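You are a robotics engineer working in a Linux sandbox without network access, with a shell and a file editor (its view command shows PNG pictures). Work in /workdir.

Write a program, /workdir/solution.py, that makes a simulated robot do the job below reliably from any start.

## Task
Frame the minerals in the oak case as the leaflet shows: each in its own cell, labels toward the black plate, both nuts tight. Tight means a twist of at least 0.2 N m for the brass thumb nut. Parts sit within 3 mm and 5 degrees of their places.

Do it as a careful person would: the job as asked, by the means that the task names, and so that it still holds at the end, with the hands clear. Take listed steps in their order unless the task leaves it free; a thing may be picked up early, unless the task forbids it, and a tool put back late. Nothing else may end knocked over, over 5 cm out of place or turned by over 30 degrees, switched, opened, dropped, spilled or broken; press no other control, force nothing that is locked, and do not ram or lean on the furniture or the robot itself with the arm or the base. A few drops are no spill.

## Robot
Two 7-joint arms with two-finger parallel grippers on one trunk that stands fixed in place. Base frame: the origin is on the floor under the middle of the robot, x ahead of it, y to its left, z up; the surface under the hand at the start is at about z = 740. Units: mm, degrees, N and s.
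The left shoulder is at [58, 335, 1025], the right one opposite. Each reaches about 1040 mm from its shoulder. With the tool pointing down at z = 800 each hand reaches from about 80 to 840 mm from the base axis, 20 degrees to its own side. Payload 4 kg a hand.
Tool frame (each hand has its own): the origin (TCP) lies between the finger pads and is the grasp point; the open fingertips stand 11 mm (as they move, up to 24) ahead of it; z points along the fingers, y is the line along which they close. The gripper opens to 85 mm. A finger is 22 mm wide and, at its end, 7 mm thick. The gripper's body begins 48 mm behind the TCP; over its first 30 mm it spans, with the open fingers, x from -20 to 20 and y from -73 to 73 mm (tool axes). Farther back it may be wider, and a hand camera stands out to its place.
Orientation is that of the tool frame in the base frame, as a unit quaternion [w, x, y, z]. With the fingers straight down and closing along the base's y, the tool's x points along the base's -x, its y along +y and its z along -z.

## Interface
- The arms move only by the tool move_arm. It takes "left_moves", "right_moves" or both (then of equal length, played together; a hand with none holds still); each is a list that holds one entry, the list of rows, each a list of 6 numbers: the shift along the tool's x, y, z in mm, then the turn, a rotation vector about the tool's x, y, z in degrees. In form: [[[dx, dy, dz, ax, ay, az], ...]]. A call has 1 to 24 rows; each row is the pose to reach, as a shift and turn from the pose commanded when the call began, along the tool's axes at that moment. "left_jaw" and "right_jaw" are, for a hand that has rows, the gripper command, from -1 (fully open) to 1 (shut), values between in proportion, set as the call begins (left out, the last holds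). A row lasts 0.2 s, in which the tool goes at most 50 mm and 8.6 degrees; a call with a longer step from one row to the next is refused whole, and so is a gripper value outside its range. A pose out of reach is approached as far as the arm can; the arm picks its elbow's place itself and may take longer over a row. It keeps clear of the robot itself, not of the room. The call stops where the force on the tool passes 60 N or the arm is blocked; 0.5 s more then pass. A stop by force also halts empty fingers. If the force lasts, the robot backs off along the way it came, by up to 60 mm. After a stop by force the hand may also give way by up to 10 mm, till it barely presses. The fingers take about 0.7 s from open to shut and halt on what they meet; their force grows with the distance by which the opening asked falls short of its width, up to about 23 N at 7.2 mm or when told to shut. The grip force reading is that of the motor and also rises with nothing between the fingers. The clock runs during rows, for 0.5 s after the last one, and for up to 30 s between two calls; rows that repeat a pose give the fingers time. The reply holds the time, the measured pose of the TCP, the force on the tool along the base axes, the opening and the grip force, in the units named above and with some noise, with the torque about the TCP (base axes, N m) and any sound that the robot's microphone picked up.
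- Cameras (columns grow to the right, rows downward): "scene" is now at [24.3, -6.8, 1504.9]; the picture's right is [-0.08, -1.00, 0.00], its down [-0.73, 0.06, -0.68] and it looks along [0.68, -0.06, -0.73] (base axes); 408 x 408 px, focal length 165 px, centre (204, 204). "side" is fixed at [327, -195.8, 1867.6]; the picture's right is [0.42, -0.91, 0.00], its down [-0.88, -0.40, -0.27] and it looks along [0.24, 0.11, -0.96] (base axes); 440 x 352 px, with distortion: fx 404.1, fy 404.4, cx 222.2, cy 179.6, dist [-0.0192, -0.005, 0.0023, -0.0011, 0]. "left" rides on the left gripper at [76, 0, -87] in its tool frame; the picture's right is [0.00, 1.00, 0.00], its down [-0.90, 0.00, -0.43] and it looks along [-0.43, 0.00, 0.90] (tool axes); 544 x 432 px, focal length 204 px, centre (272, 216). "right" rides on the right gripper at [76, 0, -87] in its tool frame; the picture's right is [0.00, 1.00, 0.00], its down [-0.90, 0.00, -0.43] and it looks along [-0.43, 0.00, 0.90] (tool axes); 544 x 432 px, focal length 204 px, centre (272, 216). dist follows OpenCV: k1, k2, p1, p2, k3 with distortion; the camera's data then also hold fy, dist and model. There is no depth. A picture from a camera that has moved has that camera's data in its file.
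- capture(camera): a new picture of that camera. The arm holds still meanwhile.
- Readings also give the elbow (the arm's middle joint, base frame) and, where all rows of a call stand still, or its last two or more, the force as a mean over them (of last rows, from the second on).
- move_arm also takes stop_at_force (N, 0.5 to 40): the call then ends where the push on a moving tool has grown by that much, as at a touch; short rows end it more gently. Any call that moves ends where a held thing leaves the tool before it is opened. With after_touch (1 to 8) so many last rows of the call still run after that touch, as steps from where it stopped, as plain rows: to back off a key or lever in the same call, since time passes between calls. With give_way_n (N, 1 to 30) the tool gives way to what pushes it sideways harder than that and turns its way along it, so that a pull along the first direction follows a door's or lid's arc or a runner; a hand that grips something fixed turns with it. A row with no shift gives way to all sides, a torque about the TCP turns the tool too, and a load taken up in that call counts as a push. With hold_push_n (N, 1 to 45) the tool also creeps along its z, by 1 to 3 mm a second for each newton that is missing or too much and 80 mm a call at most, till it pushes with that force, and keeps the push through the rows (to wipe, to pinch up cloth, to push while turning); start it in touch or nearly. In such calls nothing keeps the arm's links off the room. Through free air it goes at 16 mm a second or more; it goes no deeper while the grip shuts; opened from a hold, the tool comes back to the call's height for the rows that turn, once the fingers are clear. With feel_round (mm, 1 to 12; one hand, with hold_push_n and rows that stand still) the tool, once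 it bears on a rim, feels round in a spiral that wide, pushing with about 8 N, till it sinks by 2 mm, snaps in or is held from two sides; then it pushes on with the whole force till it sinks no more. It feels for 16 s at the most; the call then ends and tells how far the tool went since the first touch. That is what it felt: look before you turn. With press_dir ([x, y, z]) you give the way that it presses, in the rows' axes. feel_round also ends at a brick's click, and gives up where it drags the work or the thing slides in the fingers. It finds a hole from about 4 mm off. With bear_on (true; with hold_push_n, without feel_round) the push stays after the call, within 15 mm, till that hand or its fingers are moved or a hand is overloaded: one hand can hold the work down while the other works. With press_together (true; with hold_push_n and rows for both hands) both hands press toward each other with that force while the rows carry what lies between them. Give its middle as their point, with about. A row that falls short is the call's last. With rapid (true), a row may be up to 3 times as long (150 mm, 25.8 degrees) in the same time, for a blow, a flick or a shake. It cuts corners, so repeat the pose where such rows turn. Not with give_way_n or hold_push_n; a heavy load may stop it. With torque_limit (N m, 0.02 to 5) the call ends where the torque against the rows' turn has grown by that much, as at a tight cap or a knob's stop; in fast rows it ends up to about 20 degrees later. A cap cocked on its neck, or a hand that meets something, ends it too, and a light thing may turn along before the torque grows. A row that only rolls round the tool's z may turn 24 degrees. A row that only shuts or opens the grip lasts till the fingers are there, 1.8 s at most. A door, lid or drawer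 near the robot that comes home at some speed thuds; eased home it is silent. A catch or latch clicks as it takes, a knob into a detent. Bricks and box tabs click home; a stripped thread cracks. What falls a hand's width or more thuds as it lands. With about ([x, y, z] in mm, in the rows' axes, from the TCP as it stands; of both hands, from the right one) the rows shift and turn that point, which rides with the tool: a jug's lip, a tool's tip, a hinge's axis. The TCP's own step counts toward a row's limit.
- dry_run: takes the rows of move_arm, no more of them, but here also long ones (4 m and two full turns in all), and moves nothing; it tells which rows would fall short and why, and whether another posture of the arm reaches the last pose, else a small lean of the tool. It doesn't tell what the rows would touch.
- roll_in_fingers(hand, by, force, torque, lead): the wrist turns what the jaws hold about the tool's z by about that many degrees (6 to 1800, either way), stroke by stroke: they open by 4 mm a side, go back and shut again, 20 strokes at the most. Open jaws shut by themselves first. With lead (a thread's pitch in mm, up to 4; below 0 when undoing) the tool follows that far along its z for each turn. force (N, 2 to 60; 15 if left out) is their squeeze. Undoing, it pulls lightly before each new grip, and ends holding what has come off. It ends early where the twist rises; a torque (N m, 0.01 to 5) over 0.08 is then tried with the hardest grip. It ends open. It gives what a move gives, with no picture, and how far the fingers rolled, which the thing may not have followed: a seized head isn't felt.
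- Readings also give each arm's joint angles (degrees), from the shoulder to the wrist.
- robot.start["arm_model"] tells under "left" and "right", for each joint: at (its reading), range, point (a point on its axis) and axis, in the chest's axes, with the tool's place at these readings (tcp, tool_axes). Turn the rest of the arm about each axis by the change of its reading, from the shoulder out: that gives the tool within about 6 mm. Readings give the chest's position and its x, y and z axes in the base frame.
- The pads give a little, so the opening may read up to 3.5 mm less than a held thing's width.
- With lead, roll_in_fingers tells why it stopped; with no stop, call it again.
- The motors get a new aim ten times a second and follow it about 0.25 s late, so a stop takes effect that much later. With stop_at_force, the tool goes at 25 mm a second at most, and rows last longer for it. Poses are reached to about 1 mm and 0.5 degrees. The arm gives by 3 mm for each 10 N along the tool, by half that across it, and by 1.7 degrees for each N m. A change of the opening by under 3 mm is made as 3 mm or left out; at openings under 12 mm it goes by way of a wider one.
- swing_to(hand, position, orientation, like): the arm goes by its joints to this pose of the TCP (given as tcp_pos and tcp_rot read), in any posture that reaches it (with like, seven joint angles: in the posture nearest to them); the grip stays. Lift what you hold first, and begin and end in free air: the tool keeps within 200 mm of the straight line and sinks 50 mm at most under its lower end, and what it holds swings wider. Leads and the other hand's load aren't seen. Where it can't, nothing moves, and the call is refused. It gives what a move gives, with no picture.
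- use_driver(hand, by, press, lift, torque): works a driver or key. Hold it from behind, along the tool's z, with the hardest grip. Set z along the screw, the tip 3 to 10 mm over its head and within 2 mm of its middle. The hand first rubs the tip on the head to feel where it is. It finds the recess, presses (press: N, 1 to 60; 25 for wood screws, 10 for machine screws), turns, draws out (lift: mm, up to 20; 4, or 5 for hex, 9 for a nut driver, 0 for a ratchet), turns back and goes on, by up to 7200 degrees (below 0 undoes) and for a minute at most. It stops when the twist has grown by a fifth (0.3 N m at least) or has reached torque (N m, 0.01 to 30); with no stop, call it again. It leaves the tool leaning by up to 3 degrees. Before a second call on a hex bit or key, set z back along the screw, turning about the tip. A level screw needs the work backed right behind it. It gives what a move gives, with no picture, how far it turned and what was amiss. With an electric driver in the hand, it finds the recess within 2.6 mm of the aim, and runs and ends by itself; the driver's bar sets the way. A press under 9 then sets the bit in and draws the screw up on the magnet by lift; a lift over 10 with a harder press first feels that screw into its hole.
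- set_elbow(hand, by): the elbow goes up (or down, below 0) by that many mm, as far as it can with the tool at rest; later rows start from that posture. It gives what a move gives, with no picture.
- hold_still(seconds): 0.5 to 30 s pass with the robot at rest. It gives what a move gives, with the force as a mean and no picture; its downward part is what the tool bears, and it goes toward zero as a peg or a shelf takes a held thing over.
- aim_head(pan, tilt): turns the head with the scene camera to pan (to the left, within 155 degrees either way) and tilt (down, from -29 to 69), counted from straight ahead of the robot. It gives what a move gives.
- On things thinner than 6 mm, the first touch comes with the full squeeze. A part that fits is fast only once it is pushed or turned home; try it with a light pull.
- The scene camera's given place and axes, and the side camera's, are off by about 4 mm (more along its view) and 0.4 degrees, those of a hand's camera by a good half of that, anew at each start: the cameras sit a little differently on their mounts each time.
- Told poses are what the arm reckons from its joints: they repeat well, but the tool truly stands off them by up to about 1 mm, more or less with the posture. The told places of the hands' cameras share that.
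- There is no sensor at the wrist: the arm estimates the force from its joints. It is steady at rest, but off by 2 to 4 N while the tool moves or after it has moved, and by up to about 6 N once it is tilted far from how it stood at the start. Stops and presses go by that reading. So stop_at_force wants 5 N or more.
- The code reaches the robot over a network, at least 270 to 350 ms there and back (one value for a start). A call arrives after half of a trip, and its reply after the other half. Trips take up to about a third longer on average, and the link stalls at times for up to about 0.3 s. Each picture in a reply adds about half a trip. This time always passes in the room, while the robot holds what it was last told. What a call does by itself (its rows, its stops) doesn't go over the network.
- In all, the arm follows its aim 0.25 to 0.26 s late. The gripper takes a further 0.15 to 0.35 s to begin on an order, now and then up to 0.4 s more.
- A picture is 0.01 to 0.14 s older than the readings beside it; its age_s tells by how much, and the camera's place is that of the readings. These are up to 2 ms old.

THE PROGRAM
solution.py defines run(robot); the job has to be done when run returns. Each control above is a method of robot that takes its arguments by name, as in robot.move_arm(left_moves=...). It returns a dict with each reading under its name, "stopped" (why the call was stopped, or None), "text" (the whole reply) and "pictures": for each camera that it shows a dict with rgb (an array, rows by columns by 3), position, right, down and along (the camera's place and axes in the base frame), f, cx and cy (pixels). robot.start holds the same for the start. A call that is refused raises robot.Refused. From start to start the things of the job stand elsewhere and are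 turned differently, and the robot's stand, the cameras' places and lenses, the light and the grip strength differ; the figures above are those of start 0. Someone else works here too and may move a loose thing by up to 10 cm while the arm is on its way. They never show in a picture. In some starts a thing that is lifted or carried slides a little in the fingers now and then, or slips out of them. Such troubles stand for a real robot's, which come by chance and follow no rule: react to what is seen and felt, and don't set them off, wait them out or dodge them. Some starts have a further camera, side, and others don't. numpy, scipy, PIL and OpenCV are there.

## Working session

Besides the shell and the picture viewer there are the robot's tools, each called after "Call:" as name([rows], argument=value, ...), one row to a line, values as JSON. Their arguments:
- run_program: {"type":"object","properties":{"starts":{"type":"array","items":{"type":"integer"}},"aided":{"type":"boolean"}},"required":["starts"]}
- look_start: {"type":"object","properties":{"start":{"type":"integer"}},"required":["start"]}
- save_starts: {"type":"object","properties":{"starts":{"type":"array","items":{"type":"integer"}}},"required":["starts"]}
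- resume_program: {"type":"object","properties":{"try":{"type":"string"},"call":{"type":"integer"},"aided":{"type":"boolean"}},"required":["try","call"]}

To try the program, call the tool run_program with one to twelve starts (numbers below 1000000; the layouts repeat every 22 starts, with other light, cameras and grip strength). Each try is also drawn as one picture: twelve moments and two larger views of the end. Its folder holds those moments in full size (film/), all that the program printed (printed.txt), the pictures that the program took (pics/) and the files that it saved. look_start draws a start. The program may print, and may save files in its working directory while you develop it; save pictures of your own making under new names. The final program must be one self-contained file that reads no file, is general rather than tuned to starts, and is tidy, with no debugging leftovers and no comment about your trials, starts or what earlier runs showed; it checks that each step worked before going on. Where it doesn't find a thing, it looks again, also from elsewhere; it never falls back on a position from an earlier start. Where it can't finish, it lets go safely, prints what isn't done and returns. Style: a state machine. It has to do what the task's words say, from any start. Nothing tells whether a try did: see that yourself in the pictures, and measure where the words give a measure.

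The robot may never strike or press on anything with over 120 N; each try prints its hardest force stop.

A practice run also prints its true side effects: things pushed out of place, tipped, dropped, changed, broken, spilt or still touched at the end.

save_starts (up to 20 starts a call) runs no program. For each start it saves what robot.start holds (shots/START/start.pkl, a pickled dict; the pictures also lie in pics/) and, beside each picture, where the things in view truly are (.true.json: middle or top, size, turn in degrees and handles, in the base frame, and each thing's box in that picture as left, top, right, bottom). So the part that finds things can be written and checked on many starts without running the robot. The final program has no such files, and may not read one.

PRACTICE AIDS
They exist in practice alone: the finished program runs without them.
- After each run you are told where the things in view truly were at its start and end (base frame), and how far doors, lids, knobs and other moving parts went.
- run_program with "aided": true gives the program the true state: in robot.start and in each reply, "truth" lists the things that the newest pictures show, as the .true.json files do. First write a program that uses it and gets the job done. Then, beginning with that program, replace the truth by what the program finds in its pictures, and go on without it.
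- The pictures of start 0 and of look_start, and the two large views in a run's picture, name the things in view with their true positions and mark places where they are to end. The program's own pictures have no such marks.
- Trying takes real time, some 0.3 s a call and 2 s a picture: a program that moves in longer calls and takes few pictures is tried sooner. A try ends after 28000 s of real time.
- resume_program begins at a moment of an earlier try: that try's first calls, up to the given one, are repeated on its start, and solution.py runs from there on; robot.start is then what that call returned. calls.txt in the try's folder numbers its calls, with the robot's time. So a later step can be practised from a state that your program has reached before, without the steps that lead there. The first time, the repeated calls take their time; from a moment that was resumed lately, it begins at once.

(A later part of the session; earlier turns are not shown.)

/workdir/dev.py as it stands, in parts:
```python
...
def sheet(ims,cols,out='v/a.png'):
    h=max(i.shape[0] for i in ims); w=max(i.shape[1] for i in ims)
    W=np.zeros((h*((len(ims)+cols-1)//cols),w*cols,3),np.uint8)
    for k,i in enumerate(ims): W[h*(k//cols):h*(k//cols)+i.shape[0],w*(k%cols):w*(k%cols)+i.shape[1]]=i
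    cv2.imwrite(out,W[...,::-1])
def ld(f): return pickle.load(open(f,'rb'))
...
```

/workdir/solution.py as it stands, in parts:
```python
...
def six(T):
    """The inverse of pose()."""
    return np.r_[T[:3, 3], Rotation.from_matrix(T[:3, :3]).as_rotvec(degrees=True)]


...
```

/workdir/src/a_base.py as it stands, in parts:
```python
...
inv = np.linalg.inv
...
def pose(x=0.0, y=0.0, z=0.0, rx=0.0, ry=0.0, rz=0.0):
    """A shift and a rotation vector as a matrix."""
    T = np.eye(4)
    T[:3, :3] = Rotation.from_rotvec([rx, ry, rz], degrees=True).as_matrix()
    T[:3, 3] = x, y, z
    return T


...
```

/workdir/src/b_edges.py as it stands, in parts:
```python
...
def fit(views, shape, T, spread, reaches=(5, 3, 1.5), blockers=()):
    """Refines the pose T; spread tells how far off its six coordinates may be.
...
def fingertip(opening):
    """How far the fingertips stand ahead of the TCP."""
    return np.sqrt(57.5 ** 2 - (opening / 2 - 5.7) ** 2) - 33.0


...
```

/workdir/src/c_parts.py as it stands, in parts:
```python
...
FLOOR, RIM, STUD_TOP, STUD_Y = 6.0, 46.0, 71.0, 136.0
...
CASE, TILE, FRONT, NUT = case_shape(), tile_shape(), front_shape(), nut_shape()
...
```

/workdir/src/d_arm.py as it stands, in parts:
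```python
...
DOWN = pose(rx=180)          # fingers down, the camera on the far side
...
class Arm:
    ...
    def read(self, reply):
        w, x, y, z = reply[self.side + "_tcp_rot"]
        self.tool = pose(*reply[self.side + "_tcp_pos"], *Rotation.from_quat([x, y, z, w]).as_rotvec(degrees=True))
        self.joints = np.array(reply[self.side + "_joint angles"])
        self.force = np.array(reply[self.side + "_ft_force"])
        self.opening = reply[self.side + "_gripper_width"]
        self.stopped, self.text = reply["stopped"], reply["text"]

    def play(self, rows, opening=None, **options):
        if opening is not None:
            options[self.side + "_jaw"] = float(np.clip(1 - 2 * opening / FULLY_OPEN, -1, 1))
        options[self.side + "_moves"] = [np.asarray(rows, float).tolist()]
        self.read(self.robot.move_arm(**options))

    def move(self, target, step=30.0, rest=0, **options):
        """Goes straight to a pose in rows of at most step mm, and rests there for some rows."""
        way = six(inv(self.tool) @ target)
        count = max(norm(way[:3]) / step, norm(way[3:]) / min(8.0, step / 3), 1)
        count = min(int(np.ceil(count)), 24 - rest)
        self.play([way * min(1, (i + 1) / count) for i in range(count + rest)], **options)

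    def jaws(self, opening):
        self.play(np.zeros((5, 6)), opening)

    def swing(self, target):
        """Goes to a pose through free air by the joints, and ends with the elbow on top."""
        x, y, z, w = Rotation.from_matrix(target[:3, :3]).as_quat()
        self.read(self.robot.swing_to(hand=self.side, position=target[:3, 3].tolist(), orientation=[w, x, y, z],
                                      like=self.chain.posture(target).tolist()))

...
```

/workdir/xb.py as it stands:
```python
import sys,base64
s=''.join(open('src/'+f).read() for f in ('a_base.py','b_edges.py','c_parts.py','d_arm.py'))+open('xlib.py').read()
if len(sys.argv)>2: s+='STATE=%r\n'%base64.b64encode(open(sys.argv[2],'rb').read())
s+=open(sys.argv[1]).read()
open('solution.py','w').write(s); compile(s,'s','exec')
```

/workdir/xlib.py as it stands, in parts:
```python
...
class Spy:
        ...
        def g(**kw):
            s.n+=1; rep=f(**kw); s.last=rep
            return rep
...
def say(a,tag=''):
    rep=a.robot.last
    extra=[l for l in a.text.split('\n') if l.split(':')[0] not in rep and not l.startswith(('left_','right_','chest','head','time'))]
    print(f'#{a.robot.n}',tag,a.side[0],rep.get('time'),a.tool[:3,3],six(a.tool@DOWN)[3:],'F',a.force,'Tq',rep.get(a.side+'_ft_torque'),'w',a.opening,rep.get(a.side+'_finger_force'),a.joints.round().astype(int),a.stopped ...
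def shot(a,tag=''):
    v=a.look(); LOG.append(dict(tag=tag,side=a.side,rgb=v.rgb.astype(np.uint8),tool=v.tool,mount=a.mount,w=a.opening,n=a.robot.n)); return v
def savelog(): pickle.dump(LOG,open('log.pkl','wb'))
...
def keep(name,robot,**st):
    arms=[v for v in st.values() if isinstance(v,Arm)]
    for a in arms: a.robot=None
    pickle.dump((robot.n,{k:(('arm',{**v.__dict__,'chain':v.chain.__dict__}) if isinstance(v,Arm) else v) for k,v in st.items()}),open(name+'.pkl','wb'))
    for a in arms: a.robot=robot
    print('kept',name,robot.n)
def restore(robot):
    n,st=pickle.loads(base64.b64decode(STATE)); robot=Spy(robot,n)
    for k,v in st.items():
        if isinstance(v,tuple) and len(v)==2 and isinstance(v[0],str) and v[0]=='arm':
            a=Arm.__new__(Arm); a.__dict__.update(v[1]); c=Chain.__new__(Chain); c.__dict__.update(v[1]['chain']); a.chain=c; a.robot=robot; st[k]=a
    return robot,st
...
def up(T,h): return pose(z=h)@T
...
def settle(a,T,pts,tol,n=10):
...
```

```bash
cd /workdir; cat runs/022_start2/printed.txt; cat runs/022_start2/calls.txt | tail -25 | cut -c1-220; cat runs/021_start2/printed.txt | tail -32 | cut -c1-330; cat dev.py truth.py
```

```text
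  settled 10 1.98
#143 hover r 294.8 [662.5 -21.3 856.1] [-0.11 -0.46  8.83] F [-1.9 -1.  11.2] Tq [0.42, -0.39, -0.07] w 26.0 22.0 [ 28  61   1  41  -1  78 -18]  
#144 touch r 296.4 [661.3 -21.3 856.5] [-0.34 -0.46  8.95] F [-0.9 -1.7  2.5] Tq [0.43, -0.33, -0.02] w 26.0 21.9 [ 28  61   1  41  -1  78 -18] stopped in row 4 (right hand): the force on the tool changed by as much as was asked; the commanded pose now lies on the row's line, as far along as the tool got 
[ 0.64  0.93  9.39 -0.04  0.02  0.08]
kept s2k 145
#146 feel r 314.3 [661.8 -21.5 856.4] [ 0.  -0.8 10.1] F [1.5 0.7 7.1] Tq [0.27, -0.3, -0.06] w 26.0 22.0 [ 28  60   1  42  -1  77 -17]  
[ 1.27  0.82  9.29  0.28 -0.35  1.23]
kept s2l 147
#148 turn r 319.6 [660.6 -22.5 858.4] [   0.15   -0.45 -139.5 ] F [-2.7 -0.3  2.7] Tq [0.26, -0.54, -0.07] w 26.0 22.0 [  36   62   28   42  -24   80 -157]  
[  -1.08   -0.34   11.3    -0.34    0.13 -148.37]
#149 roll r 378.6 [660.9 -22.8 859.5] [  -0.74   -0.74 -139.5 ] F [-1.3 -1.2  1.6] Tq [0.15, -0.19, -0.07] w 38.9 0.0 [  35   62   26   40  -22   82 -158]  
[  -1.12   -0.85   12.4    -1.29   -0.1  -148.36]
#151 roll r 438.4 [661.2 -21.7 859.5] [  -0.45   -0.74 -139.4 ] F [-2.1 -0.6  1.2] Tq [0.29, -0.39, -0.16] w 39.2 0.0 [  35   62   25   40  -22   81 -158]  
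[  -0.55    0.21   12.4    -0.98   -0.13 -148.26]
#153 roll r 498.6 [662.7 -22.9 862.3] [  -0.     -0.45 -139.4 ] F [-2.1 -0.1  1.8] Tq [0.1, -0.39, -0.1] w 38.1 0.0 [  34   62   24   40  -21   81 -158]  
[   0.91   -1.09   15.18   -0.5     0.15 -148.26]
#155 roll r 559.0 [665.  -24.8 866.3] [  -0.45   -0.74 -139.76] F [-1.2 -1.6  2.1] Tq [0.39, -0.21, -0.09] w 38.4 0.1 [  34   62   24   38  -21   83 -158]  
[   2.78   -3.48   19.15   -0.98   -0.13 -148.62]
132 268.7 s hold_still
133 270.0 s hold_still
134 272.4 s move_arm
135 274.8 s move_arm
136 277.2 s move_arm
137 279.6 s move_arm
138 282.1 s move_arm
139 284.5 s move_arm
140 287.0 s move_arm
141 289.9 s move_arm
142 292.3 s move_arm
143 294.8 s move_arm
144 296.4 s move_arm
145 296.7 s capture
146 314.3 s move_arm
147 314.6 s capture
148 319.6 s move_arm
149 378.6 s roll_in_fingers
150 378.9 s capture
151 438.4 s roll_in_fingers
152 438.7 s capture
153 498.6 s roll_in_fingers
154 498.9 s capture
155 559.0 s roll_in_fingers
156 559.3 s capture
   aside holes [50.59  0.3  16.88 49.2   0.31 16.64] slid [0.27 0.12] 0.96 [-3.4  2.1  0.9] False
[640.62 111.11 749.01   0.     0.     9.04] 0.8919667590027701
  settled 4 0.48
   down holes [ 0.32  0.42 -5.79 -0.11  0.43 -7.21] slid [-0.03 -0.16] 1.0 [-0.6  0.4  1.3] False
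#111  r 228.8 [575.8  93.3 824.3] [ 16.33 -15.54  97.71] F [-2.4  0.4  5.9] Tq [-0.15, -0.19, -0.04] w 14.0 21.8 [ 30  54  -3  65 -19  53  78]  
   down holes [  0.78   0.24 -25.3    0.36   0.24 -25.58] slid [ 0.19 -0.01] 0.99 [-2.4  0.4  5.9] False
[-0.26 -0.66 -0.74  0.34  0.45 -0.18] 0.9802631578947368
fit1 [ 639.17 -106.97  749.      0.      0.      9.  ] 0.7083333333333334
fit2 [ 639.27 -107.08  749.      0.      0.      9.  ] 0.9027777777777778
#122 shut r 251.0 [ 639.  -106.8  776.2] [0.11 0.23 9.06] F [-2.2  0.3  2.5] Tq [0.19, -0.36, 0.12] w 26.0 22.2 [ 21  57   0  64   0  58 -12]  
held [ 2.47  0.06  2.49  0.   -0.   -0.  ] 0.8269230769230769
  settled 3 0.11
#131 hover r None [658.58 -23.   848.15] [-0.19 -0.51  9.02] F [ 0.2 -0.4  3.1] Tq None w 26.0 None [ 27  60   1  44   0  76 -18]  ["right joints allow a turn about the tool's z of: [170.0, -210.0]"]
kept s2j 131
#132 touch r 268.7 [658.7 -22.8 847.2] [-0.23 -0.46  8.95] F [-0.1  0.   3.4] Tq [0.08, -0.05, -0.01] w 26.0 22.0 [ 27  60   1  44   0  76 -18] stopped in row 5 (right hand): the force on the tool changed by as much as was asked; the commanded pose now lies on the row's line, as far along as the tool got 
[-0.16  0.03  2.6   0.08  0.01  0.08]
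kept s2k 133
#134 roll r 291.2 [659.9 -21.4 857.5] [-0.35 -0.58 38.9 ] F [-3.8  0.1  1.9] Tq [0.12, -0.65, -0.12] w 0.0 17.5 [26 60 -5 42  5 77 10] the grip shut on nothing 
[ 1.04  2.4  12.91  0.06 -0.2  30.03]
#136 roll r 294.1 [660.  -21.2 857.6] [-0.35 -0.58 38.9 ] F [-3.5  0.2  1.3] Tq [0.11, -0.66, -0.12] w 0.0 17.9 [26 60 -5 42  5 77 10] the jaws are shut, and hold nothing 
[ 1.17  2.58 13.01  0.06 -0.2  30.03]
#138 roll r 296.8 [660.  -21.2 857.6] [-0.35 -0.58 38.9 ] F [-3.5  0.1  1.2] Tq [0.1, -0.67, -0.15] w 0.0 17.8 [26 60 -5 42  5 77 10] the jaws are shut, and hold nothing 
[ 1.17  2.58 13.01  0.06 -0.2  30.03]
#140 roll r 299.6 [660.  -21.2 857.6] [-0.35 -0.58 38.9 ] F [-3.6  0.   1.2] Tq [0.14, -0.67, -0.13] w 0.0 18.2 [26 60 -5 42  5 77 10] the jaws are shut, and hold nothing 
[ 1.17  2.58 13.01  0.06 -0.2  30.03]
import pickle,glob,json,os
from PIL import Image
for _f in ('a_base.py','b_edges.py','c_parts.py','d_arm.py','e_find.py'):
    if os.path.exists('src/'+_f): exec(compile(open('src/'+_f).read(),_f,'exec'))
campose=camera_pose
a=np.radians(25.48)
NOM=np.eye(4); NOM[:3,:3]=np.c_[[0,1,0],[-np.cos(a),0,-np.sin(a)],[-np.sin(a),0,np.cos(a)]]
NOMS={'left':pose(75.2,.7,-88.1)@NOM,'right':pose(75.0,.4,-87.0)@NOM}
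def mkview(p,side,w=85.1,fix=np.zeros(6)):
    v=View(p,campose(p)@inv(NOMS[side]),NOMS[side]@pose(*fix),w); v.side=side; return v
def logview(g,mount=None):
    v=View(dict(rgb=g['rgb'],f=204.3,cx=272,cy=216),g['tool'],g['mount'] if mount is None else mount,g['w']); v.side=g['side']; return v
def loadpic(f):
    p=json.load(open(f[:-4]+'.json')); p['rgb']=np.array(Image.open(f).convert('RGB')); return p
def draw(view,items,s=3,crop=None):
    im=cv2.resize(view.rgb,None,fx=s,fy=s,interpolation=cv2.INTER_CUBIC).clip(0,255).astype(np.uint8)
    for m,T in items:
        if not len(m.points): continue
        r=m.misses(T); uv=view.project(apply(T,m.points))
        for q,e in zip(uv,r):
            cv2.circle(im,tuple(np.round(((q+.5)*s-.5)*8).astype(int)),8,(0,255,0) if abs(e)<.7 else (255,0,0),-1,cv2.LINE_AA,3)
    if crop: im=im[crop[1]*s:crop[3]*s,crop[0]*s:crop[2]*s]
    return im
def sheet(ims,cols,out='v/a.png'):
    h=max(i.shape[0] for i in ims); w=max(i.shape[1] for i in ims)
    W=np.zeros((h*((len(ims)+cols-1)//cols),w*cols,3),np.uint8)
    for k,i in enumerate(ims): W[h*(k//cols):h*(k//cols)+i.shape[0],w*(k%cols):w*(k%cols)+i.shape[1]]=i
    cv2.imwrite(out,W[...,::-1])
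def ld(f): return pickle.load(open(f,'rb'))
np.set_printoptions(suppress=True,precision=2,linewidth=200)
import json,glob
def truth(s):
    T=[]
    for f in sorted(glob.glob(f'shots/{s}/pics/*.true.json')):
        for t in json.load(open(f))['things']:
            if not any(u['name']==t['name'] and u['centre']==t['centre'] for u in T): T.append(t)
    return T
```

```bash
cd /workdir; ls runs/022_start2/ runs/022_start2/film runs/021_start2; python3 -c "
exec(open('dev.py').read())
L=ld('runs/022_start2/log.pkl')
print([(g['tag'],g['n']) for g in L])
M=ld('runs/021_start2/log.pkl')
print([(g['tag'],g['n']) for g in M])
ims=[cv2.resize(g['rgb'][130:400,140:410],None,fx=2,fy=2,interpolation=cv2.INTER_CUBIC) for g in M[-8:-3]+L[:3]]
sheet(ims,4)
"
```

```text
runs/021_start2:
calls.txt
film
film.png
log.pkl
pics
printed.txt
s2j.pkl
s2k.pkl
solution.py

runs/022_start2/:
calls.txt
film
film.png
log.pkl
pics
printed.txt
s2k.pkl
s2l.pkl
solution.py

runs/022_start2/film:
00_204s.png
01_216s.png
02_227s.png
03_244s.png
04_257s.png
05_272s.png
06_314s.png
07_379s.png
08_438s.png
09_499s.png
10_559s.png
11_560s.png
[('touch', 145), ('felt', 147), ('rolled', 150), ('rolled', 152), ('rolled', 154), ('rolled', 156)]
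[('aside', 103), ('down', 110), ('down', 112), ('after', 115), ('nut', 118), ('nut', 120), ('held', 124), ('stud', 127), ('stud', 131), ('touch', 133), ('rolled', 135), ('rolled', 137), ('rolled', 139), ('rolled', 141)]
```

View /workdir/v/a.png

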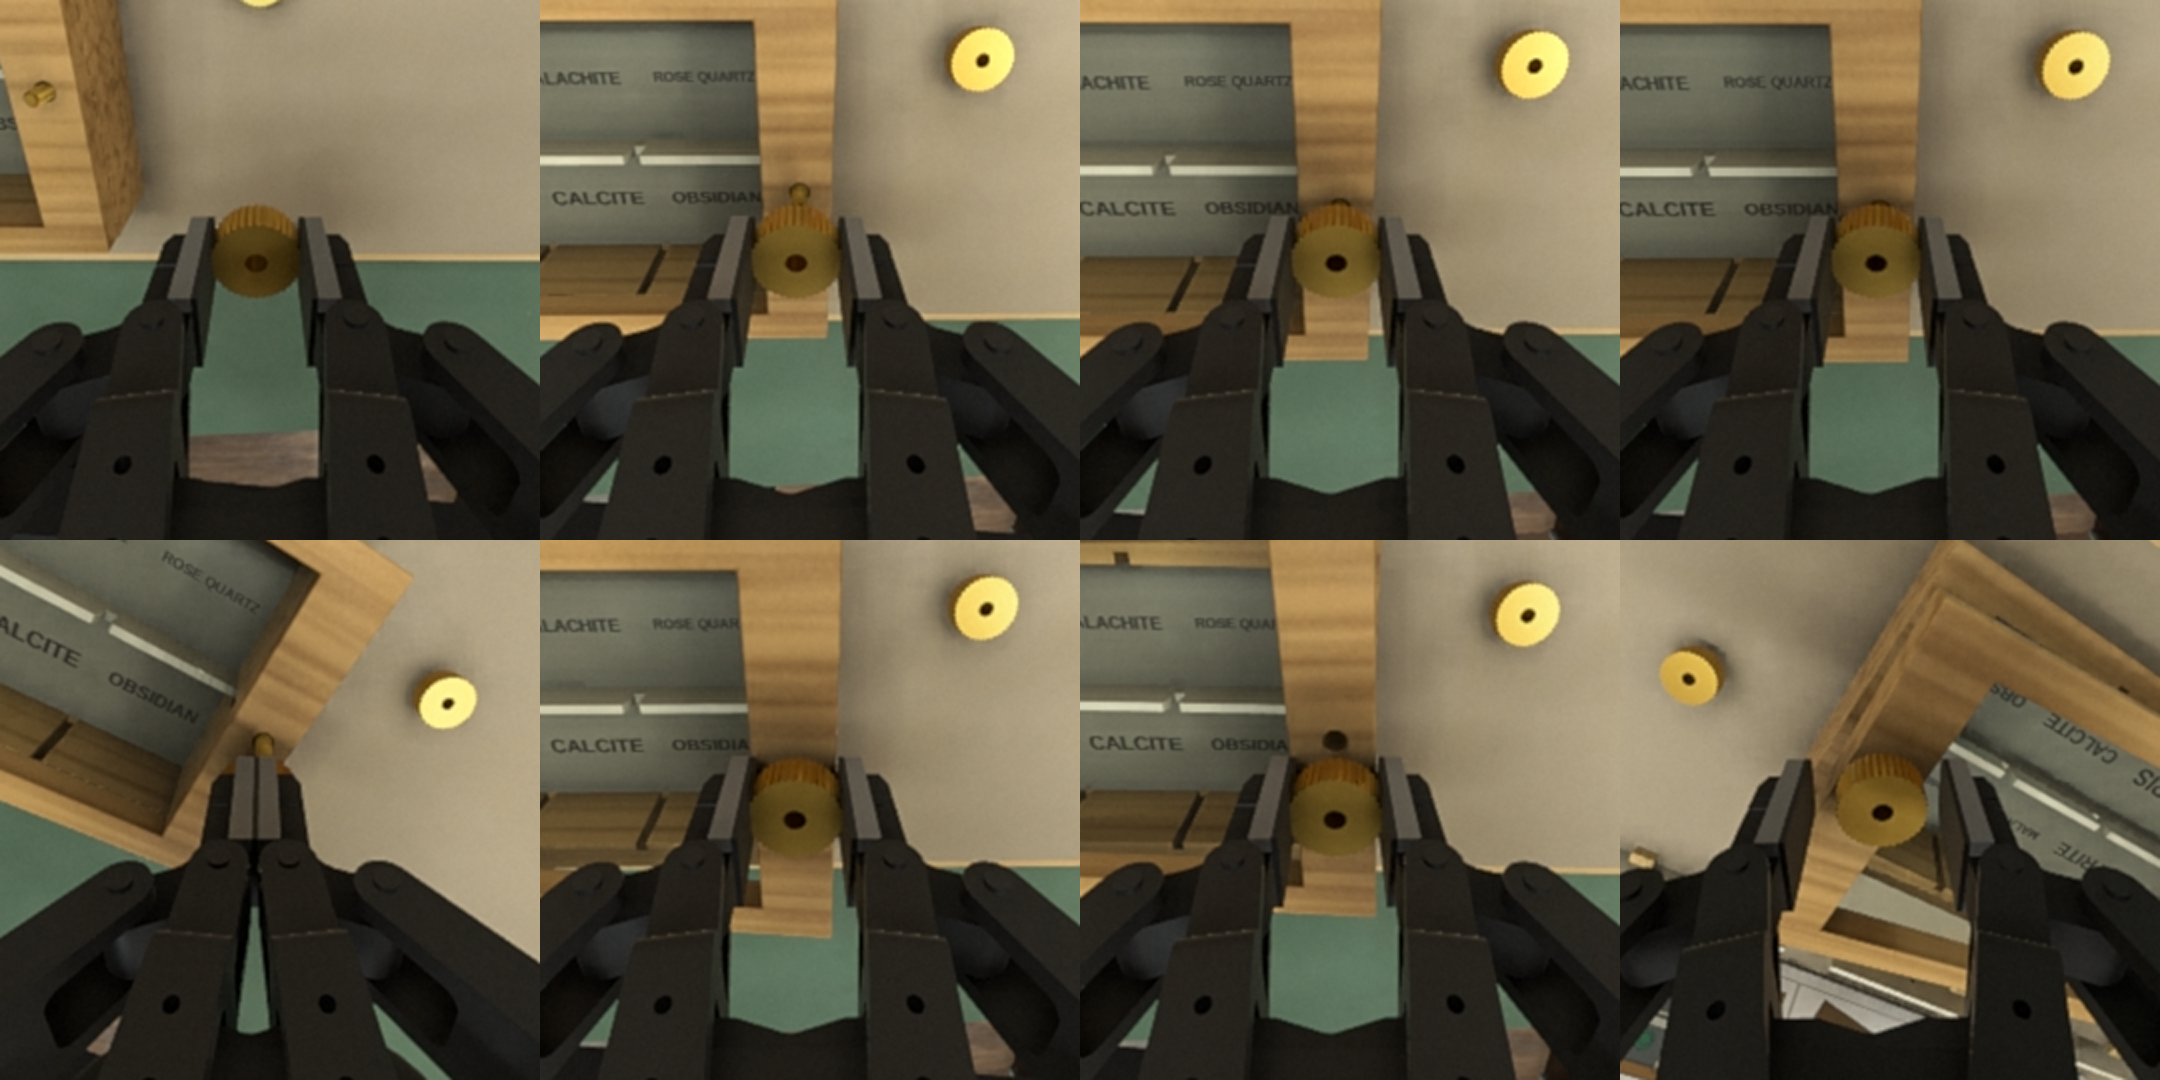

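```bash
cd /workdir; python3 -c "
exec(open('dev.py').read())
n,st=ld('s2cal.pkl'); print(n,st.keys()); print({k:six(v).round(1).tolist() for k,v in st['things'].items()}); print(six(st['Cr']),six(st['Cl']))
"; tail -45 runs/021_start2/solution.py | cut -c1-260
```

```text
40 dict_keys(['L', 'R', 'things', 'Cr', 'Cl'])
{'oak specimen case0': [641.0, 111.0, 749.0, 0.0, 0.0, 9.0], 'long divider1': [764.0, 131.0, 749.0, 0.0, 0.0, 9.0], 'short divider2': [793.0, 297.0, 749.0, 0.0, 0.0, 9.0], 'short divider3': [818.0, 139.0, 749.0, 0.0, 0.0, 9.0], 'short divider4': [843.0, -19.0, 749.0, 0.0, 0.0, 9.0], 'amethyst specimen5': [601.0, 511.0, 749.0, 0.0, 0.0, 12.0], 'pyrite specimen6': [541.0, 323.0, 749.0, 0.0, 0.0, 5.0], 'malachite specimen7': [701.0, 438.0, 749.0, 0.0, 0.0, 11.0], 'rose quartz specimen8': [514.0, 497.0, 749.0, 0.0, 0.0, 14.0], 'jasper specimen9': [628.0, 337.0, 749.0, 0.0, 0.0, 7.0], 'lapis specimen10': [715.0, 351.0, 749.0, 0.0, 0.0, 13.0], 'calcite specimen11': [527.0, 410.0, 749.0, 0.0, 0.0, 4.0], 'obsidian specimen12': [614.0, 424.0, 749.0, 0.0, 0.0, 10.0], 'glazed oak front13': [754.0, -220.0, 749.0, 0.0, 0.0, 99.0], 'brass thumb nut14': [640.0, -107.0, 749.0, 0.0, 0.0, 9.0], 'brass thumb nut15': [714.0, -95.0, 749.0, 0.0, 0.0, 9.0]}
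[640.57 110.8  748.86   0.     0.     9.05] [640.37 111.34 748.18   0.     0.     9.06]
        a.move(C@up(goal,h)@inv(held),rest=3); say(a,'corr')
    return C,held
def settle(a,T,pts,tol,n=10):
    dn=np.r_[T[:3,:3].T@[0,0,-1],0,0,0]; yaw=np.r_[0,0,0,T[:3,:3].T@Z]
    for k in range(n):
        w=six(inv(a.tool)@T)*(1 if k==0 else .6); d=-3*dn+1.2*yaw
        a.play([w+d,w+d,w-3*dn,w-3*dn,w,w,w,w])
        e=norm((apply(a.tool,pts)-apply(T,pts))[:,:2],axis=1).max()
        if e<tol: break
    print('  settled',k+1,round(e,2))
STATE=b'gASVnyAAAAAAAABLY32UKIwBTJSMA2FybZR9lCiMBXJvYm90lE6MBHNpZGWUjARsZWZ0lIwFY2hhaW6UfZQojAJhdJSMFm51bXB5Ll9jb3JlLm11bHRpYXJyYXmUjAxfcmVjb25zdHJ1Y3SUk5SMBW51bXB5lIwHbmRhcnJheZSTlEsAhZRDAWKUh5RSlChLAUsHhZRoDYwFZHR5cGWUk5SMAmY4lImIh5RSlChLA4wBPJROTk5K/////0r/
def run(robot):
    robot,st=restore(robot); L,R,C,held=st['L'],st['R'],st['C'],st['held']; L.read(robot.start); R.read(robot.start)
    a=R; goal=pose(z=RIM,rz=180); shape=FRONT
    def meas(tag):
        nonlocal held
        v=shot(a,tag)
        Q,s1=fit([v],shape,v.tool@held,(1,1,1,2,2,.5),(8,5,3,1.5)); h=inv(v.tool)@Q; d=six(inv(held)@h); held=h
        holes=apply(inv(C)@Q,[(0,-136,0),(0,136,0)])-[(0,136,71),(0,-136,71)]
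        print('  ',tag,'holes',holes.ravel(),'slid',d[3:5],round(s1,2),a.force,bool(a.stopped))
        return v,Q
    a.move(up(a.tool,25))
    a.swing(C@pose(x=50)@up(goal,60)@inv(held)); 
    a.move(C@pose(x=50)@up(goal,42)@inv(held),rest=4,step=15); v,Q=meas('aside')
    C,s=fit([v],CASE,C,(1,1,1,0,0,.3),(3,1.5),[(Q,shape.boxes)]); print(six(C),s)
    a.move(C@up(goal,33)@inv(held),step=15)
    settle(a,C@up(goal,28)@inv(held),apply(held,[(0,-136,0),(0,136,0)]),.55)
    a.move(up(a.tool,-9),step=7,stop_at_force=5,rest=1); meas('down')
    a.move(up(a.tool,-22),step=3,stop_at_force=7); say(a); meas('down')
    a.jaws(26); a.move(up(a.tool,90),step=10,rest=3); v=shot(a,'after')
    Q,s1=fit([v],shape,C@goal,(1,1,2,1,1,.5),(5,3,1.5)); print(six(inv(C@goal)@Q),s1)
    P=st['things']['brass thumb nut14']; H=pose(z=3)@DOWN@pose(z=-fingertip(26))
    a.jaws(45); a.swing(up(P@H,110)); v=shot(a,'nut'); P,sh=fit([v],NUT,P,(3,3,0,0,0,0)); print('fit1',six(P),sh)
    a.move(up(P@H,30),rest=3); v=shot(a,'nut'); P,sh=fit([v],NUT,P,(1,1,0,0,0,0)); print('fit2',six(P),sh)
    a.move(P@H,step=8,rest=1,stop_at_force=10); a.jaws(0); say(a,'shut')
    a.move(up(a.tool,100),step=10,rest=2); v=shot(a,'held'); N,sh=fit([v],NUT,v.tool@inv(H),(2,1,1,0,0,0)); held=inv(v.tool)@N; print('held',six(H@held),sh)
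    S=Q@pose(rz=180)@pose(y=-STUD_Y,z=STUD_TOP-RIM)
    a.swing(up(S,30)@inv(held)); a.move(up(S,15)@inv(held),rest=3); shot(a,'stud')
    settle(a,up(S,3)@inv(held),held[None,:3,3],.3); shot(a,'stud'); say(a,'hover')
    keep('s2j',robot,L=L,R=R,C=C,things=st['things'],held=held,S=S,Q=Q)
    a.move(up(a.tool,-12),step=1.5,stop_at_force=5); say(a,'touch'); print(six(inv(S)@a.tool@held)); shot(a,'touch')
    keep('s2k',robot,L=L,R=R,C=C,things=st['things'],held=held,S=S,Q=Q)
    for i in range(4):
        a.read(robot.roll_in_fingers(hand='right',by=720,force=15,torque=.3,lead=1.0)); say(a,'roll'); print(six(inv(S)@a.tool@held)); shot(a,'rolled')
    savelog()
```

```bash
cd /workdir; cat > x4.py <<'E'
def run(robot):
    robot,st=restore(robot); L,R,C=st['L'],st['R'],st['Cr']; R.read(robot.hold_still(seconds=.5))
    a=R
    P=st['things']['brass thumb nut14']; H=pose(z=3)@DOWN@pose(z=-fingertip(26))
    a.jaws(45); a.swing(up(P@H,110)); v=shot(a,'nut'); P,sh=fit([v],NUT,P,(3,3,0,0,0,0)); print('fit1',six(P),sh)
    a.move(up(P@H,30),rest=3); v=shot(a,'nut'); P,sh=fit([v],NUT,P,(1,1,0,0,0,0)); print('fit2',six(P),sh)
    a.move(P@H,step=8,rest=1,stop_at_force=10); a.jaws(0); say(a,'shut')
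    a.move(up(a.tool,100),step=10,rest=2); v=shot(a,'held'); N,sh=fit([v],NUT,v.tool@inv(H),(1,1,0,0,0,0)); held=inv(v.tool)@N; print('held',six(H@held),sh)
    S=C@pose(y=-STUD_Y,z=STUD_TOP)
    a.swing(up(S,40)@inv(held)); a.move(up(S,25)@inv(held),rest=3); v=shot(a,'stud')
    C,s=fit([v],CASE,C,(1,1,.4,0,0,.3),(3,1.5)); print(six(C),s); S=C@pose(y=-STUD_Y,z=STUD_TOP)
    settle(a,up(S,3)@inv(held),held[None,:3,3],.3); say(a,'hover'); print(six(inv(S)@a.tool@held))
    keep('s2j',robot,L=L,R=R,C=C,things=st['things'],held=held,S=S)
    shot(a,'stud')
    a.move(up(a.tool,-12),step=1.5,stop_at_force=5); say(a,'touch'); print(six(inv(S)@a.tool@held)); shot(a,'touch')
    a.play(np.zeros((3,6)),hold_push_n=8,feel_round=3); say(a,'feel'); print(six(inv(S)@a.tool@held)); shot(a,'felt')
    a.play([[0,0,0,0,0,15*(k+1)] for k in range(10)],hold_push_n=5,torque_limit=.15); say(a,'turn'); print(six(inv(S)@a.tool@held))
    for i in range(3):
        a.read(robot.roll_in_fingers(hand='right',by=720,force=15,torque=.3,lead=1.0)); say(a,'roll'); print(six(inv(S)@a.tool@held)); shot(a,'rolled')
    savelog()
E
python3 xb.py x4.py s2cal.pkl
```

```text
(no output)
```

Call:
resume_program(try="008_start2", call=40)

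```text
start 2: the program ran to its end; ended at 335 s after 27 calls; force stops 0; side effects: none; picture: runs/023_start2/film.png
truly, at the start (base frame, mm): oak specimen case middle [641.0, 111.0, 784.0], turned -81.0 degrees; long divider middle [764.0, 131.0, 760.0], turned -81.0 degrees; short divider middle [793.0, 297.0, 760.0], turned -81.0 degrees; short divider middle [818.0, 139.0, 760.0], turned -81.0 degrees; short divider middle [843.0, -19.0, 760.0], turned -81.0 degrees; amethyst specimen middle [601.0, 511.0, 767.0], turned -78.0 degrees; pyrite specimen middle [541.0, 323.0, 766.0], turned -85.0 degrees; malachite specimen middle [701.0, 438.0, 766.0], turned -79.0 degrees; rose quartz specimen middle [514.0, 497.0, 767.0], turned -76.0 degrees; jasper specimen middle [628.0, 337.0, 766.0], turned -83.0 degrees; lapis specimen middle [715.0, 351.0, 766.0], turned -77.0 degrees; calcite specimen middle [527.0, 410.0, 767.0], turned -86.0 degrees; obsidian specimen middle [614.0, 424.0, 767.0], turned -80.0 degrees; glazed oak front middle [754.0, -220.0, 756.0], turned 9.0 degrees; brass thumb nut middle [640.0, -107.0, 756.0], turned -81.0 degrees; brass thumb nut middle [714.0, -95.0, 756.0], turned -81.0 degrees
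truly, at the end (base frame, mm): oak specimen case middle [639.0, 107.0, 784.0], turned -82.0 degrees; long divider middle [764.0, 131.0, 760.0], turned -81.0 degrees; short divider middle [793.0, 297.0, 760.0], turned -81.0 degrees; short divider middle [818.0, 139.0, 760.0], turned -81.0 degrees; short divider middle [843.0, -19.0, 760.0], turned -81.0 degrees; amethyst specimen middle [601.0, 511.0, 767.0], turned -78.0 degrees; pyrite specimen middle [541.0, 323.0, 766.0], turned -85.0 degrees; malachite specimen middle [701.0, 438.0, 766.0], turned -79.0 degrees; rose quartz specimen middle [514.0, 497.0, 767.0], turned -76.0 degrees; jasper specimen middle [628.0, 337.0, 766.0], turned -83.0 degrees; lapis specimen middle [715.0, 351.0, 766.0], turned -77.0 degrees; calcite specimen middle [527.0, 410.0, 767.0], turned -86.0 degrees; obsidian specimen middle [614.0, 424.0, 767.0], turned -80.0 degrees; glazed oak front middle [754.0, -220.0, 756.0], turned 9.0 degrees; brass thumb nut middle [658.0, -27.0, 816.0], turned -81.0 degrees; brass thumb nut middle [714.0, -95.0, 756.0], turned -81.0 degrees
fit1 [ 639.43 -106.96  749.      0.      0.      9.  ] 0.7083333333333334
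fit2 [ 639.5  -106.82  749.      0.      0.      9.  ] 0.875
#48 shut r 113.9 [ 639.4 -107.1  776.1] [ 0.11 -0.    8.95] F [-1.7 -0.8  0.4] Tq [0.25, -0.32, 0.11] w 26.0 21.8 [ 20  57  -1  65   1  58 -12]  
held [-0.04  0.08  0.   -0.    0.    0.  ] 0.4807692307692308
[640.42 111.05 749.05   0.     0.     8.99] 0.7648514851485149
  settled 2 0.27
#55 hover r 126.8 [662.  -23.2 849.9] [-0.    0.11  9.18] F [-2.  -0.8  2.7] Tq [0.27, -0.39, -0.01] w 26.0 21.6 [ 27  61   0  41   0  78 -18]  
[0.24 0.11 2.82 0.01 0.11 0.18]
kept s2j 55
#57 touch r 130.2 [662.5 -23.3 842.1] [-0.    0.11  9.18] F [-0.7 -0.5  3.2] Tq [0.19, -0.19, 0.04] w 26.0 21.4 [ 27  62   0  42   0  77 -18] stopped in row 8 (right hand): the force on the tool changed by as much as was asked; the commanded pose now lies on the row's line, as far along as the tool got 
[ 0.72 -0.06 -4.98  0.01  0.11  0.18]
#59 feel r 142.5 [658.  -26.3 839.3] [-0.92 -0.92  8.26] F [0.6 0.2 3.2] Tq [0.08, -0.01, -0.03] w 26.0 21.2 [ 28  60   0  45   1  74 -19] stopped in row 3 (right hand): it sank and bears again, or is held from two sides; the commanded pose is now the measured one 
[-3.74 -2.79 -7.77 -0.99 -0.84 -0.73]
#61 turn r 148.5 [658.4 -26.1 838.3] [   0.6    -1.35 -141.71] F [-1.  -2.4  5.3] Tq [0.56, -0.15, -0.07] w 26.0 21.8 [  37   62   29   46  -25   76 -158]  
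[  -3.3    -2.77   -8.77    0.51   -1.45 -150.7 ]
#62 roll r 207.2 [657.6 -26.9 835.7] [   0.15   -1.35 -141.82] F [-1.6 -0.3  0.2] Tq [0.21, -0.24, -0.08] w 39.5 0.0 [  36   62   28   46  -24   77 -158]  
[  -4.37   -3.46  -11.37    0.05   -1.41 -150.81]
#64 roll r 267.4 [657.5 -26.9 834.6] [  -0.6    -0.45 -142.29] F [ 0.1 -1.1  2.8] Tq [0.26, -0.09, -0.09] w 38.9 0.0 [  36   62   27   45  -24   77 -159]  
[  -4.8    -3.17  -12.48   -0.66   -0.42 -151.29]
#66 roll r 334.6 [657.9 -26.9 832.8] [-0.81 -0.12 24.49] F [-1.1 -1.2  2.7] Tq [0.33, -0.24, 0.0] w 38.1 0.1 [26 61 -3 44  4 74 -4] the twist at the wrist rose to the torque asked for 
[ -4.27  -3.29 -14.28  -0.81  -0.05  15.49]
```

```bash
cd /workdir; python3 -c "
exec(open('dev.py').read())
L=ld('runs/023_start2/log.pkl')
print([(g['tag'],g['n']) for g in L])
ims=[cv2.resize(g['rgb'][190:310,205:335],None,fx=4,fy=4,interpolation=cv2.INTER_CUBIC) for g in L[2:]]
sheet(ims,4)
"; cat runs/023_start2/calls.txt | tail -14
```

```text
[('nut', 44), ('nut', 46), ('held', 50), ('stud', 53), ('stud', 56), ('touch', 58), ('felt', 60), ('rolled', 63), ('rolled', 65), ('rolled', 67)]
54 124.4 s move_arm
55 126.8 s move_arm
56 127.2 s capture
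57 130.2 s move_arm
58 130.7 s capture
59 142.5 s move_arm
60 142.8 s capture
61 148.5 s move_arm
62 207.2 s roll_in_fingers
63 207.5 s capture
64 267.4 s roll_in_fingers
65 267.8 s capture
66 334.6 s roll_in_fingers
67 334.9 s capture
```

View /workdir/v/a.png

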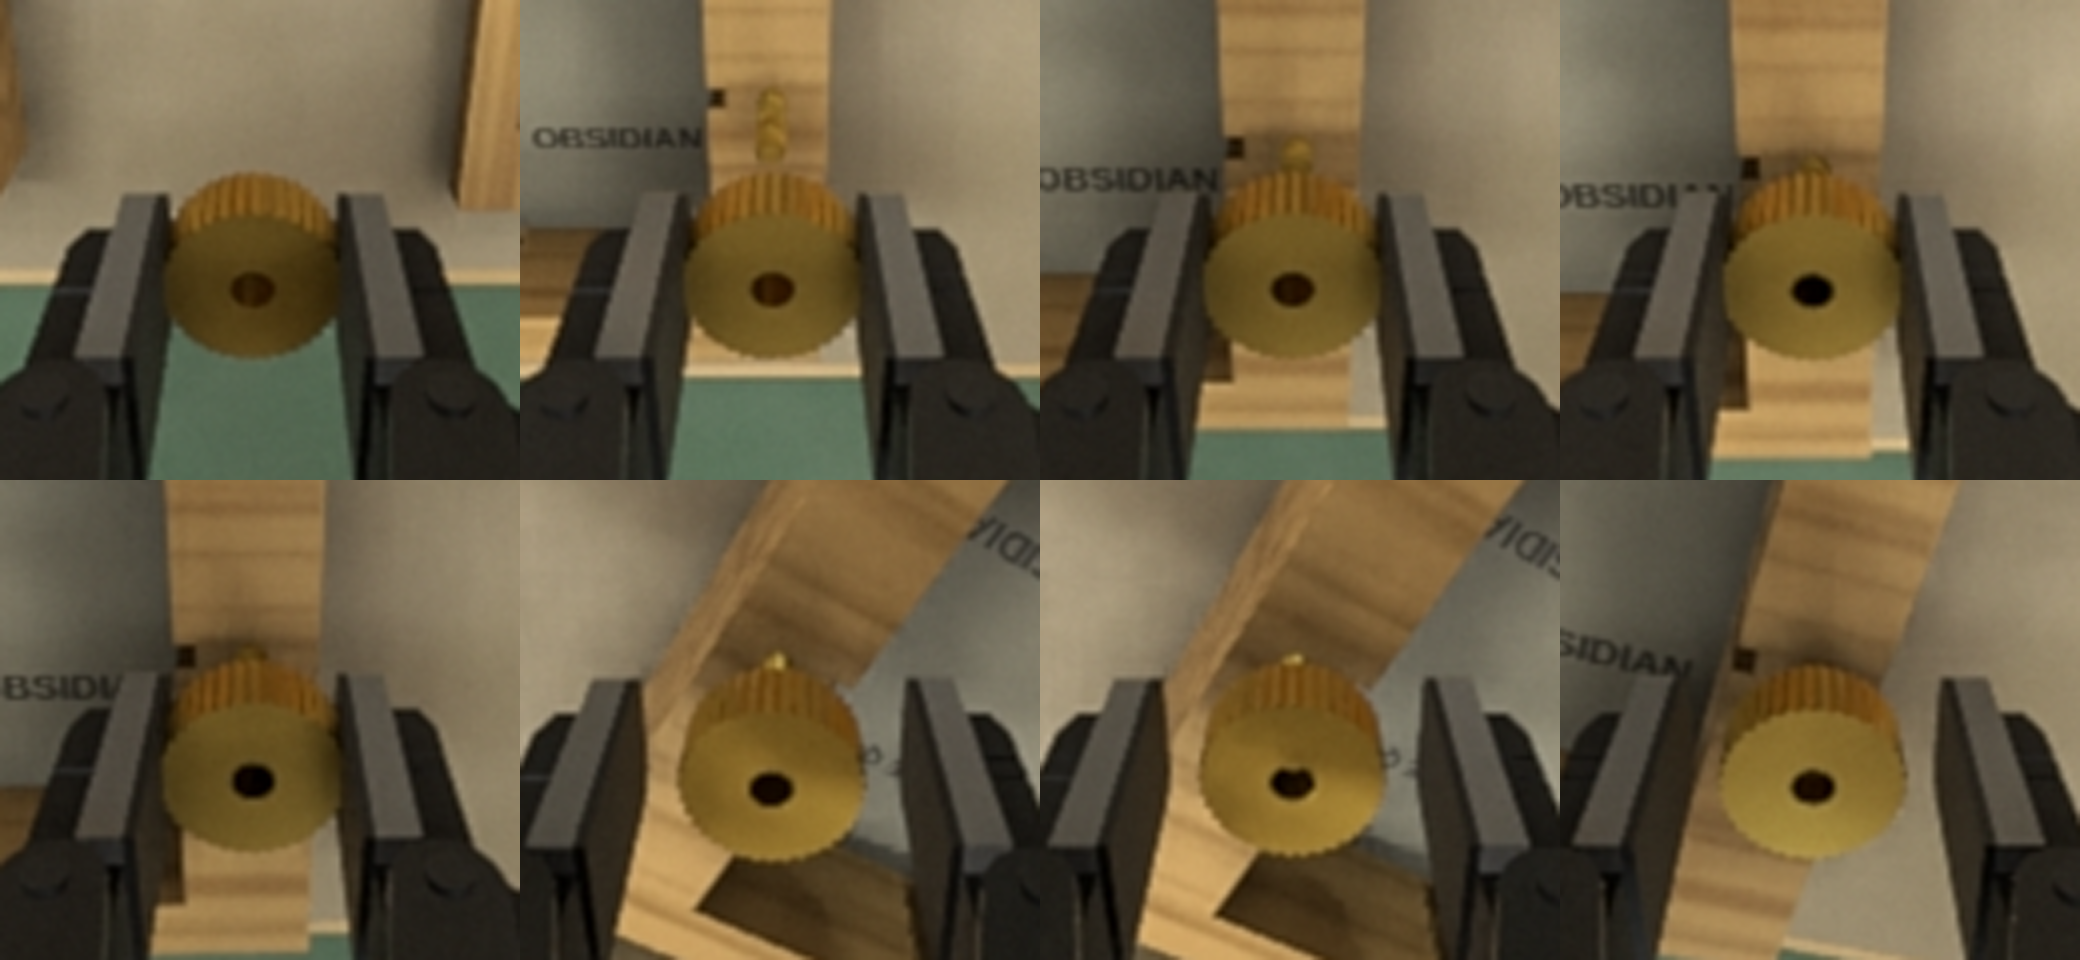

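```bash
cd /workdir; cp runs/023_start2/s2j.pkl s2n.pkl; cat > x4.py <<'E'
def run(robot):
    robot,st=restore(robot); L,R,C,S,held=st['L'],st['R'],st['C'],st['S'],st['held']; R.read(robot.hold_still(seconds=.5))
    a=R
    def w(tag): say(a,tag); print('    ',six(inv(S)@a.tool@held), robot.last['right_ft_torque'])
    w('hover')
    a.move(up(a.tool,-12),step=1.5,stop_at_force=5); w('touch'); shot(a,'touch')
    for i in range(4):
        a.read(robot.roll_in_fingers(hand='right',by=1800,force=15,torque=.35,lead=1.0)); w('roll'); print([l for l in a.text.split('\n')][-3:]); shot(a,'rolled')
        if a.stopped and 'twist' in a.stopped: break
    keep('s2t',robot,L=L,R=R,C=C,things=st['things'],held=held,S=S)
    a.jaws(0); w('shut')
    for i in range(8):
        a.play([[0,0,0,0,0,1]]*4); w('turn+')
    a.jaws(40); a.jaws(0); w('regrip')
    for i in range(10):
        a.play([[0,0,0,0,0,-1]]*4); w('turn-')
    savelog()
E
python3 xb.py x4.py s2n.pkl
```

```text
(no output)
```

Call:
resume_program(try="023_start2", call=55)

```text
start 2: the program ran to its end; ended at 177 s after 32 calls; force stops 0; side effects: none; picture: runs/024_start2/film.png
truly, at the start (base frame, mm): oak specimen case middle [641.0, 111.0, 784.0], turned -81.0 degrees; long divider middle [764.0, 131.0, 760.0], turned -81.0 degrees; short divider middle [793.0, 297.0, 760.0], turned -81.0 degrees; short divider middle [818.0, 139.0, 760.0], turned -81.0 degrees; short divider middle [843.0, -19.0, 760.0], turned -81.0 degrees; amethyst specimen middle [601.0, 511.0, 767.0], turned -78.0 degrees; pyrite specimen middle [541.0, 323.0, 766.0], turned -85.0 degrees; malachite specimen middle [701.0, 438.0, 766.0], turned -79.0 degrees; rose quartz specimen middle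 [514.0, 497.0, 767.0], turned -76.0 degrees; jasper specimen middle [628.0, 337.0, 766.0], turned -83.0 degrees; lapis specimen middle [715.0, 351.0, 766.0], turned -77.0 degrees; calcite specimen middle [527.0, 410.0, 767.0], turned -86.0 degrees; obsidian specimen middle [614.0, 424.0, 767.0], turned -80.0 degrees; glazed oak front middle [754.0, -220.0, 756.0], turned 9.0 degrees; brass thumb nut middle [640.0, -107.0, 756.0], turned -81.0 degrees; brass thumb nut middle [714.0, -95.0, 756.0], turned -81.0 degrees
truly, at the end (base frame, mm): oak specimen case middle [641.0, 111.0, 784.0], turned -81.0 degrees; long divider middle [764.0, 131.0, 760.0], turned -81.0 degrees; short divider middle [793.0, 297.0, 760.0], turned -81.0 degrees; short divider middle [818.0, 139.0, 760.0], turned -81.0 degrees; short divider middle [843.0, -19.0, 760.0], turned -81.0 degrees; amethyst specimen middle [601.0, 511.0, 767.0], turned -78.0 degrees; pyrite specimen middle [541.0, 323.0, 766.0], turned -85.0 degrees; malachite specimen middle [701.0, 438.0, 766.0], turned -79.0 degrees; rose quartz specimen middle [514.0, 497.0, 767.0], turned -76.0 degrees; jasper specimen middle [628.0, 337.0, 766.0], turned -83.0 degrees; lapis specimen middle [715.0, 351.0, 766.0], turned -77.0 degrees; calcite specimen middle [527.0, 410.0, 767.0], turned -86.0 degrees; obsidian specimen middle [614.0, 424.0, 767.0], turned -80.0 degrees; glazed oak front middle [754.0, -220.0, 756.0], turned 9.0 degrees; brass thumb nut middle [639.0, -106.0, 756.0], turned -81.0 degrees; brass thumb nut middle [714.0, -95.0, 756.0], turned -81.0 degrees
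 0.11 -6.93] [0.01, -0.08, 0.06]
#75 turn+ r 155.4 [662.4 -23.3 844. ] [ 0.   -0.    1.03] F [-0.2  0.2  1.5] Tq [0.03, -0.02, 0.08] w 0.0 18.0 [ 27  62   1  42  -1  77 -25]  
     [ 0.69 -0.05 -3.08  0.   -0.   -7.96] [0.03, -0.02, 0.08]
#77 regrip r 160.2 [662.4 -23.3 844. ] [-0.    0.11  1.03] F [-0.5  0.   1.3] Tq [0.04, -0.08, 0.07] w 0.0 17.4 [ 27  62   1  42  -1  77 -25]  
     [ 0.64 -0.04 -3.08  0.01  0.11 -7.96] [0.04, -0.08, 0.07]
#78 turn- r 161.8 [662.4 -23.3 844. ] [0.   0.11 2.06] F [-0.7  0.4  1. ] Tq [0.04, -0.1, 0.03] w 0.0 17.9 [ 27  62   1  42  -1  77 -24]  
     [ 0.63 -0.04 -3.08  0.01  0.11 -6.93] [0.04, -0.1, 0.03]
#79 turn- r 163.4 [662.4 -23.3 844. ] [-0.    0.11  3.09] F [-0.1  0.1  1.2] Tq [0.08, 0.03, 0.02] w 0.0 17.8 [ 27  62   1  42  -1  77 -23]  
     [ 0.63 -0.04 -3.08  0.01  0.11 -5.9 ] [0.08, 0.03, 0.02]
#80 turn- r 165.1 [662.4 -23.3 844. ] [-0.   -0.    4.01] F [-0.5 -0.6  1.2] Tq [0.18, -0.07, -0.03] w 0.0 18.1 [ 27  62   1  42  -1  77 -23]  
     [ 0.69 -0.05 -3.08  0.    0.   -4.98] [0.18, -0.07, -0.03]
#81 turn- r 166.7 [662.3 -23.2 844. ] [-0.   -0.    4.93] F [ 0.2 -0.2  1.6] Tq [0.15, 0.02, -0.02] w 0.0 17.5 [ 27  62   0  42   0  77 -22]  
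     [ 0.6   0.07 -3.08 -0.    0.   -4.06] [0.15, 0.02, -0.02]
#82 turn- r 168.3 [662.3 -23.1 844. ] [-0.   -0.    5.84] F [0.  0.4 1.6] Tq [0.08, -0.01, -0.04] w 0.0 17.8 [ 27  62   0  42   0  77 -21]  
     [ 0.62  0.16 -3.08 -0.    0.   -3.15] [0.08, -0.01, -0.04]
#83 turn- r 169.9 [662.4 -23.1 844.1] [-0.   -0.    6.77] F [-0.4  0.6  2. ] Tq [0.0, -0.08, 0.01] w 0.0 18.0 [ 27  62   0  42   0  77 -20]  
     [ 0.71  0.15 -2.98 -0.    0.   -2.22] [0.0, -0.08, 0.01]
#84 turn- r 171.6 [662.4 -23.2 844.1] [-0.   -0.    8.15] F [-1.3  0.4  2.7] Tq [0.0, -0.24, 0.04] w 0.0 17.6 [ 27  62   0  42   0  77 -19]  
     [ 0.69  0.05 -2.98  0.    0.   -0.84] [0.0, -0.24, 0.04]
#85 turn- r 173.2 [662.4 -23.2 844.1] [ 0.   -0.    8.95] F [-1.6 -0.4  2.3] Tq [0.13, -0.26, -0.03] w 0.0 17.6 [ 27  62   0  42   0  77 -18]  
     [ 0.69  0.05 -2.98  0.   -0.   -0.04] [0.13, -0.26, -0.03]
#86 turn- r 175.0 [662.4 -23.2 844.1] [-0.   -0.    9.98] F [-1.8  0.2  1.6] Tq [0.12, -0.27, -0.03] w 0.0 17.8 [ 27  62   0  42   0  77 -17]  
     [ 0.69  0.05 -2.98  0.    0.    0.99] [0.12, -0.27, -0.03]
#87 turn- r 176.6 [662.4 -23.2 844.1] [-0.   -0.   11.02] F [-1.6  1.2  1.1] Tq [0.0, -0.31, -0.04] w 0.0 17.3 [ 27  62  -1  42   1  77 -16]  
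     [ 0.69  0.05 -2.98 -0.    0.    2.03] [0.0, -0.31, -0.04]
```

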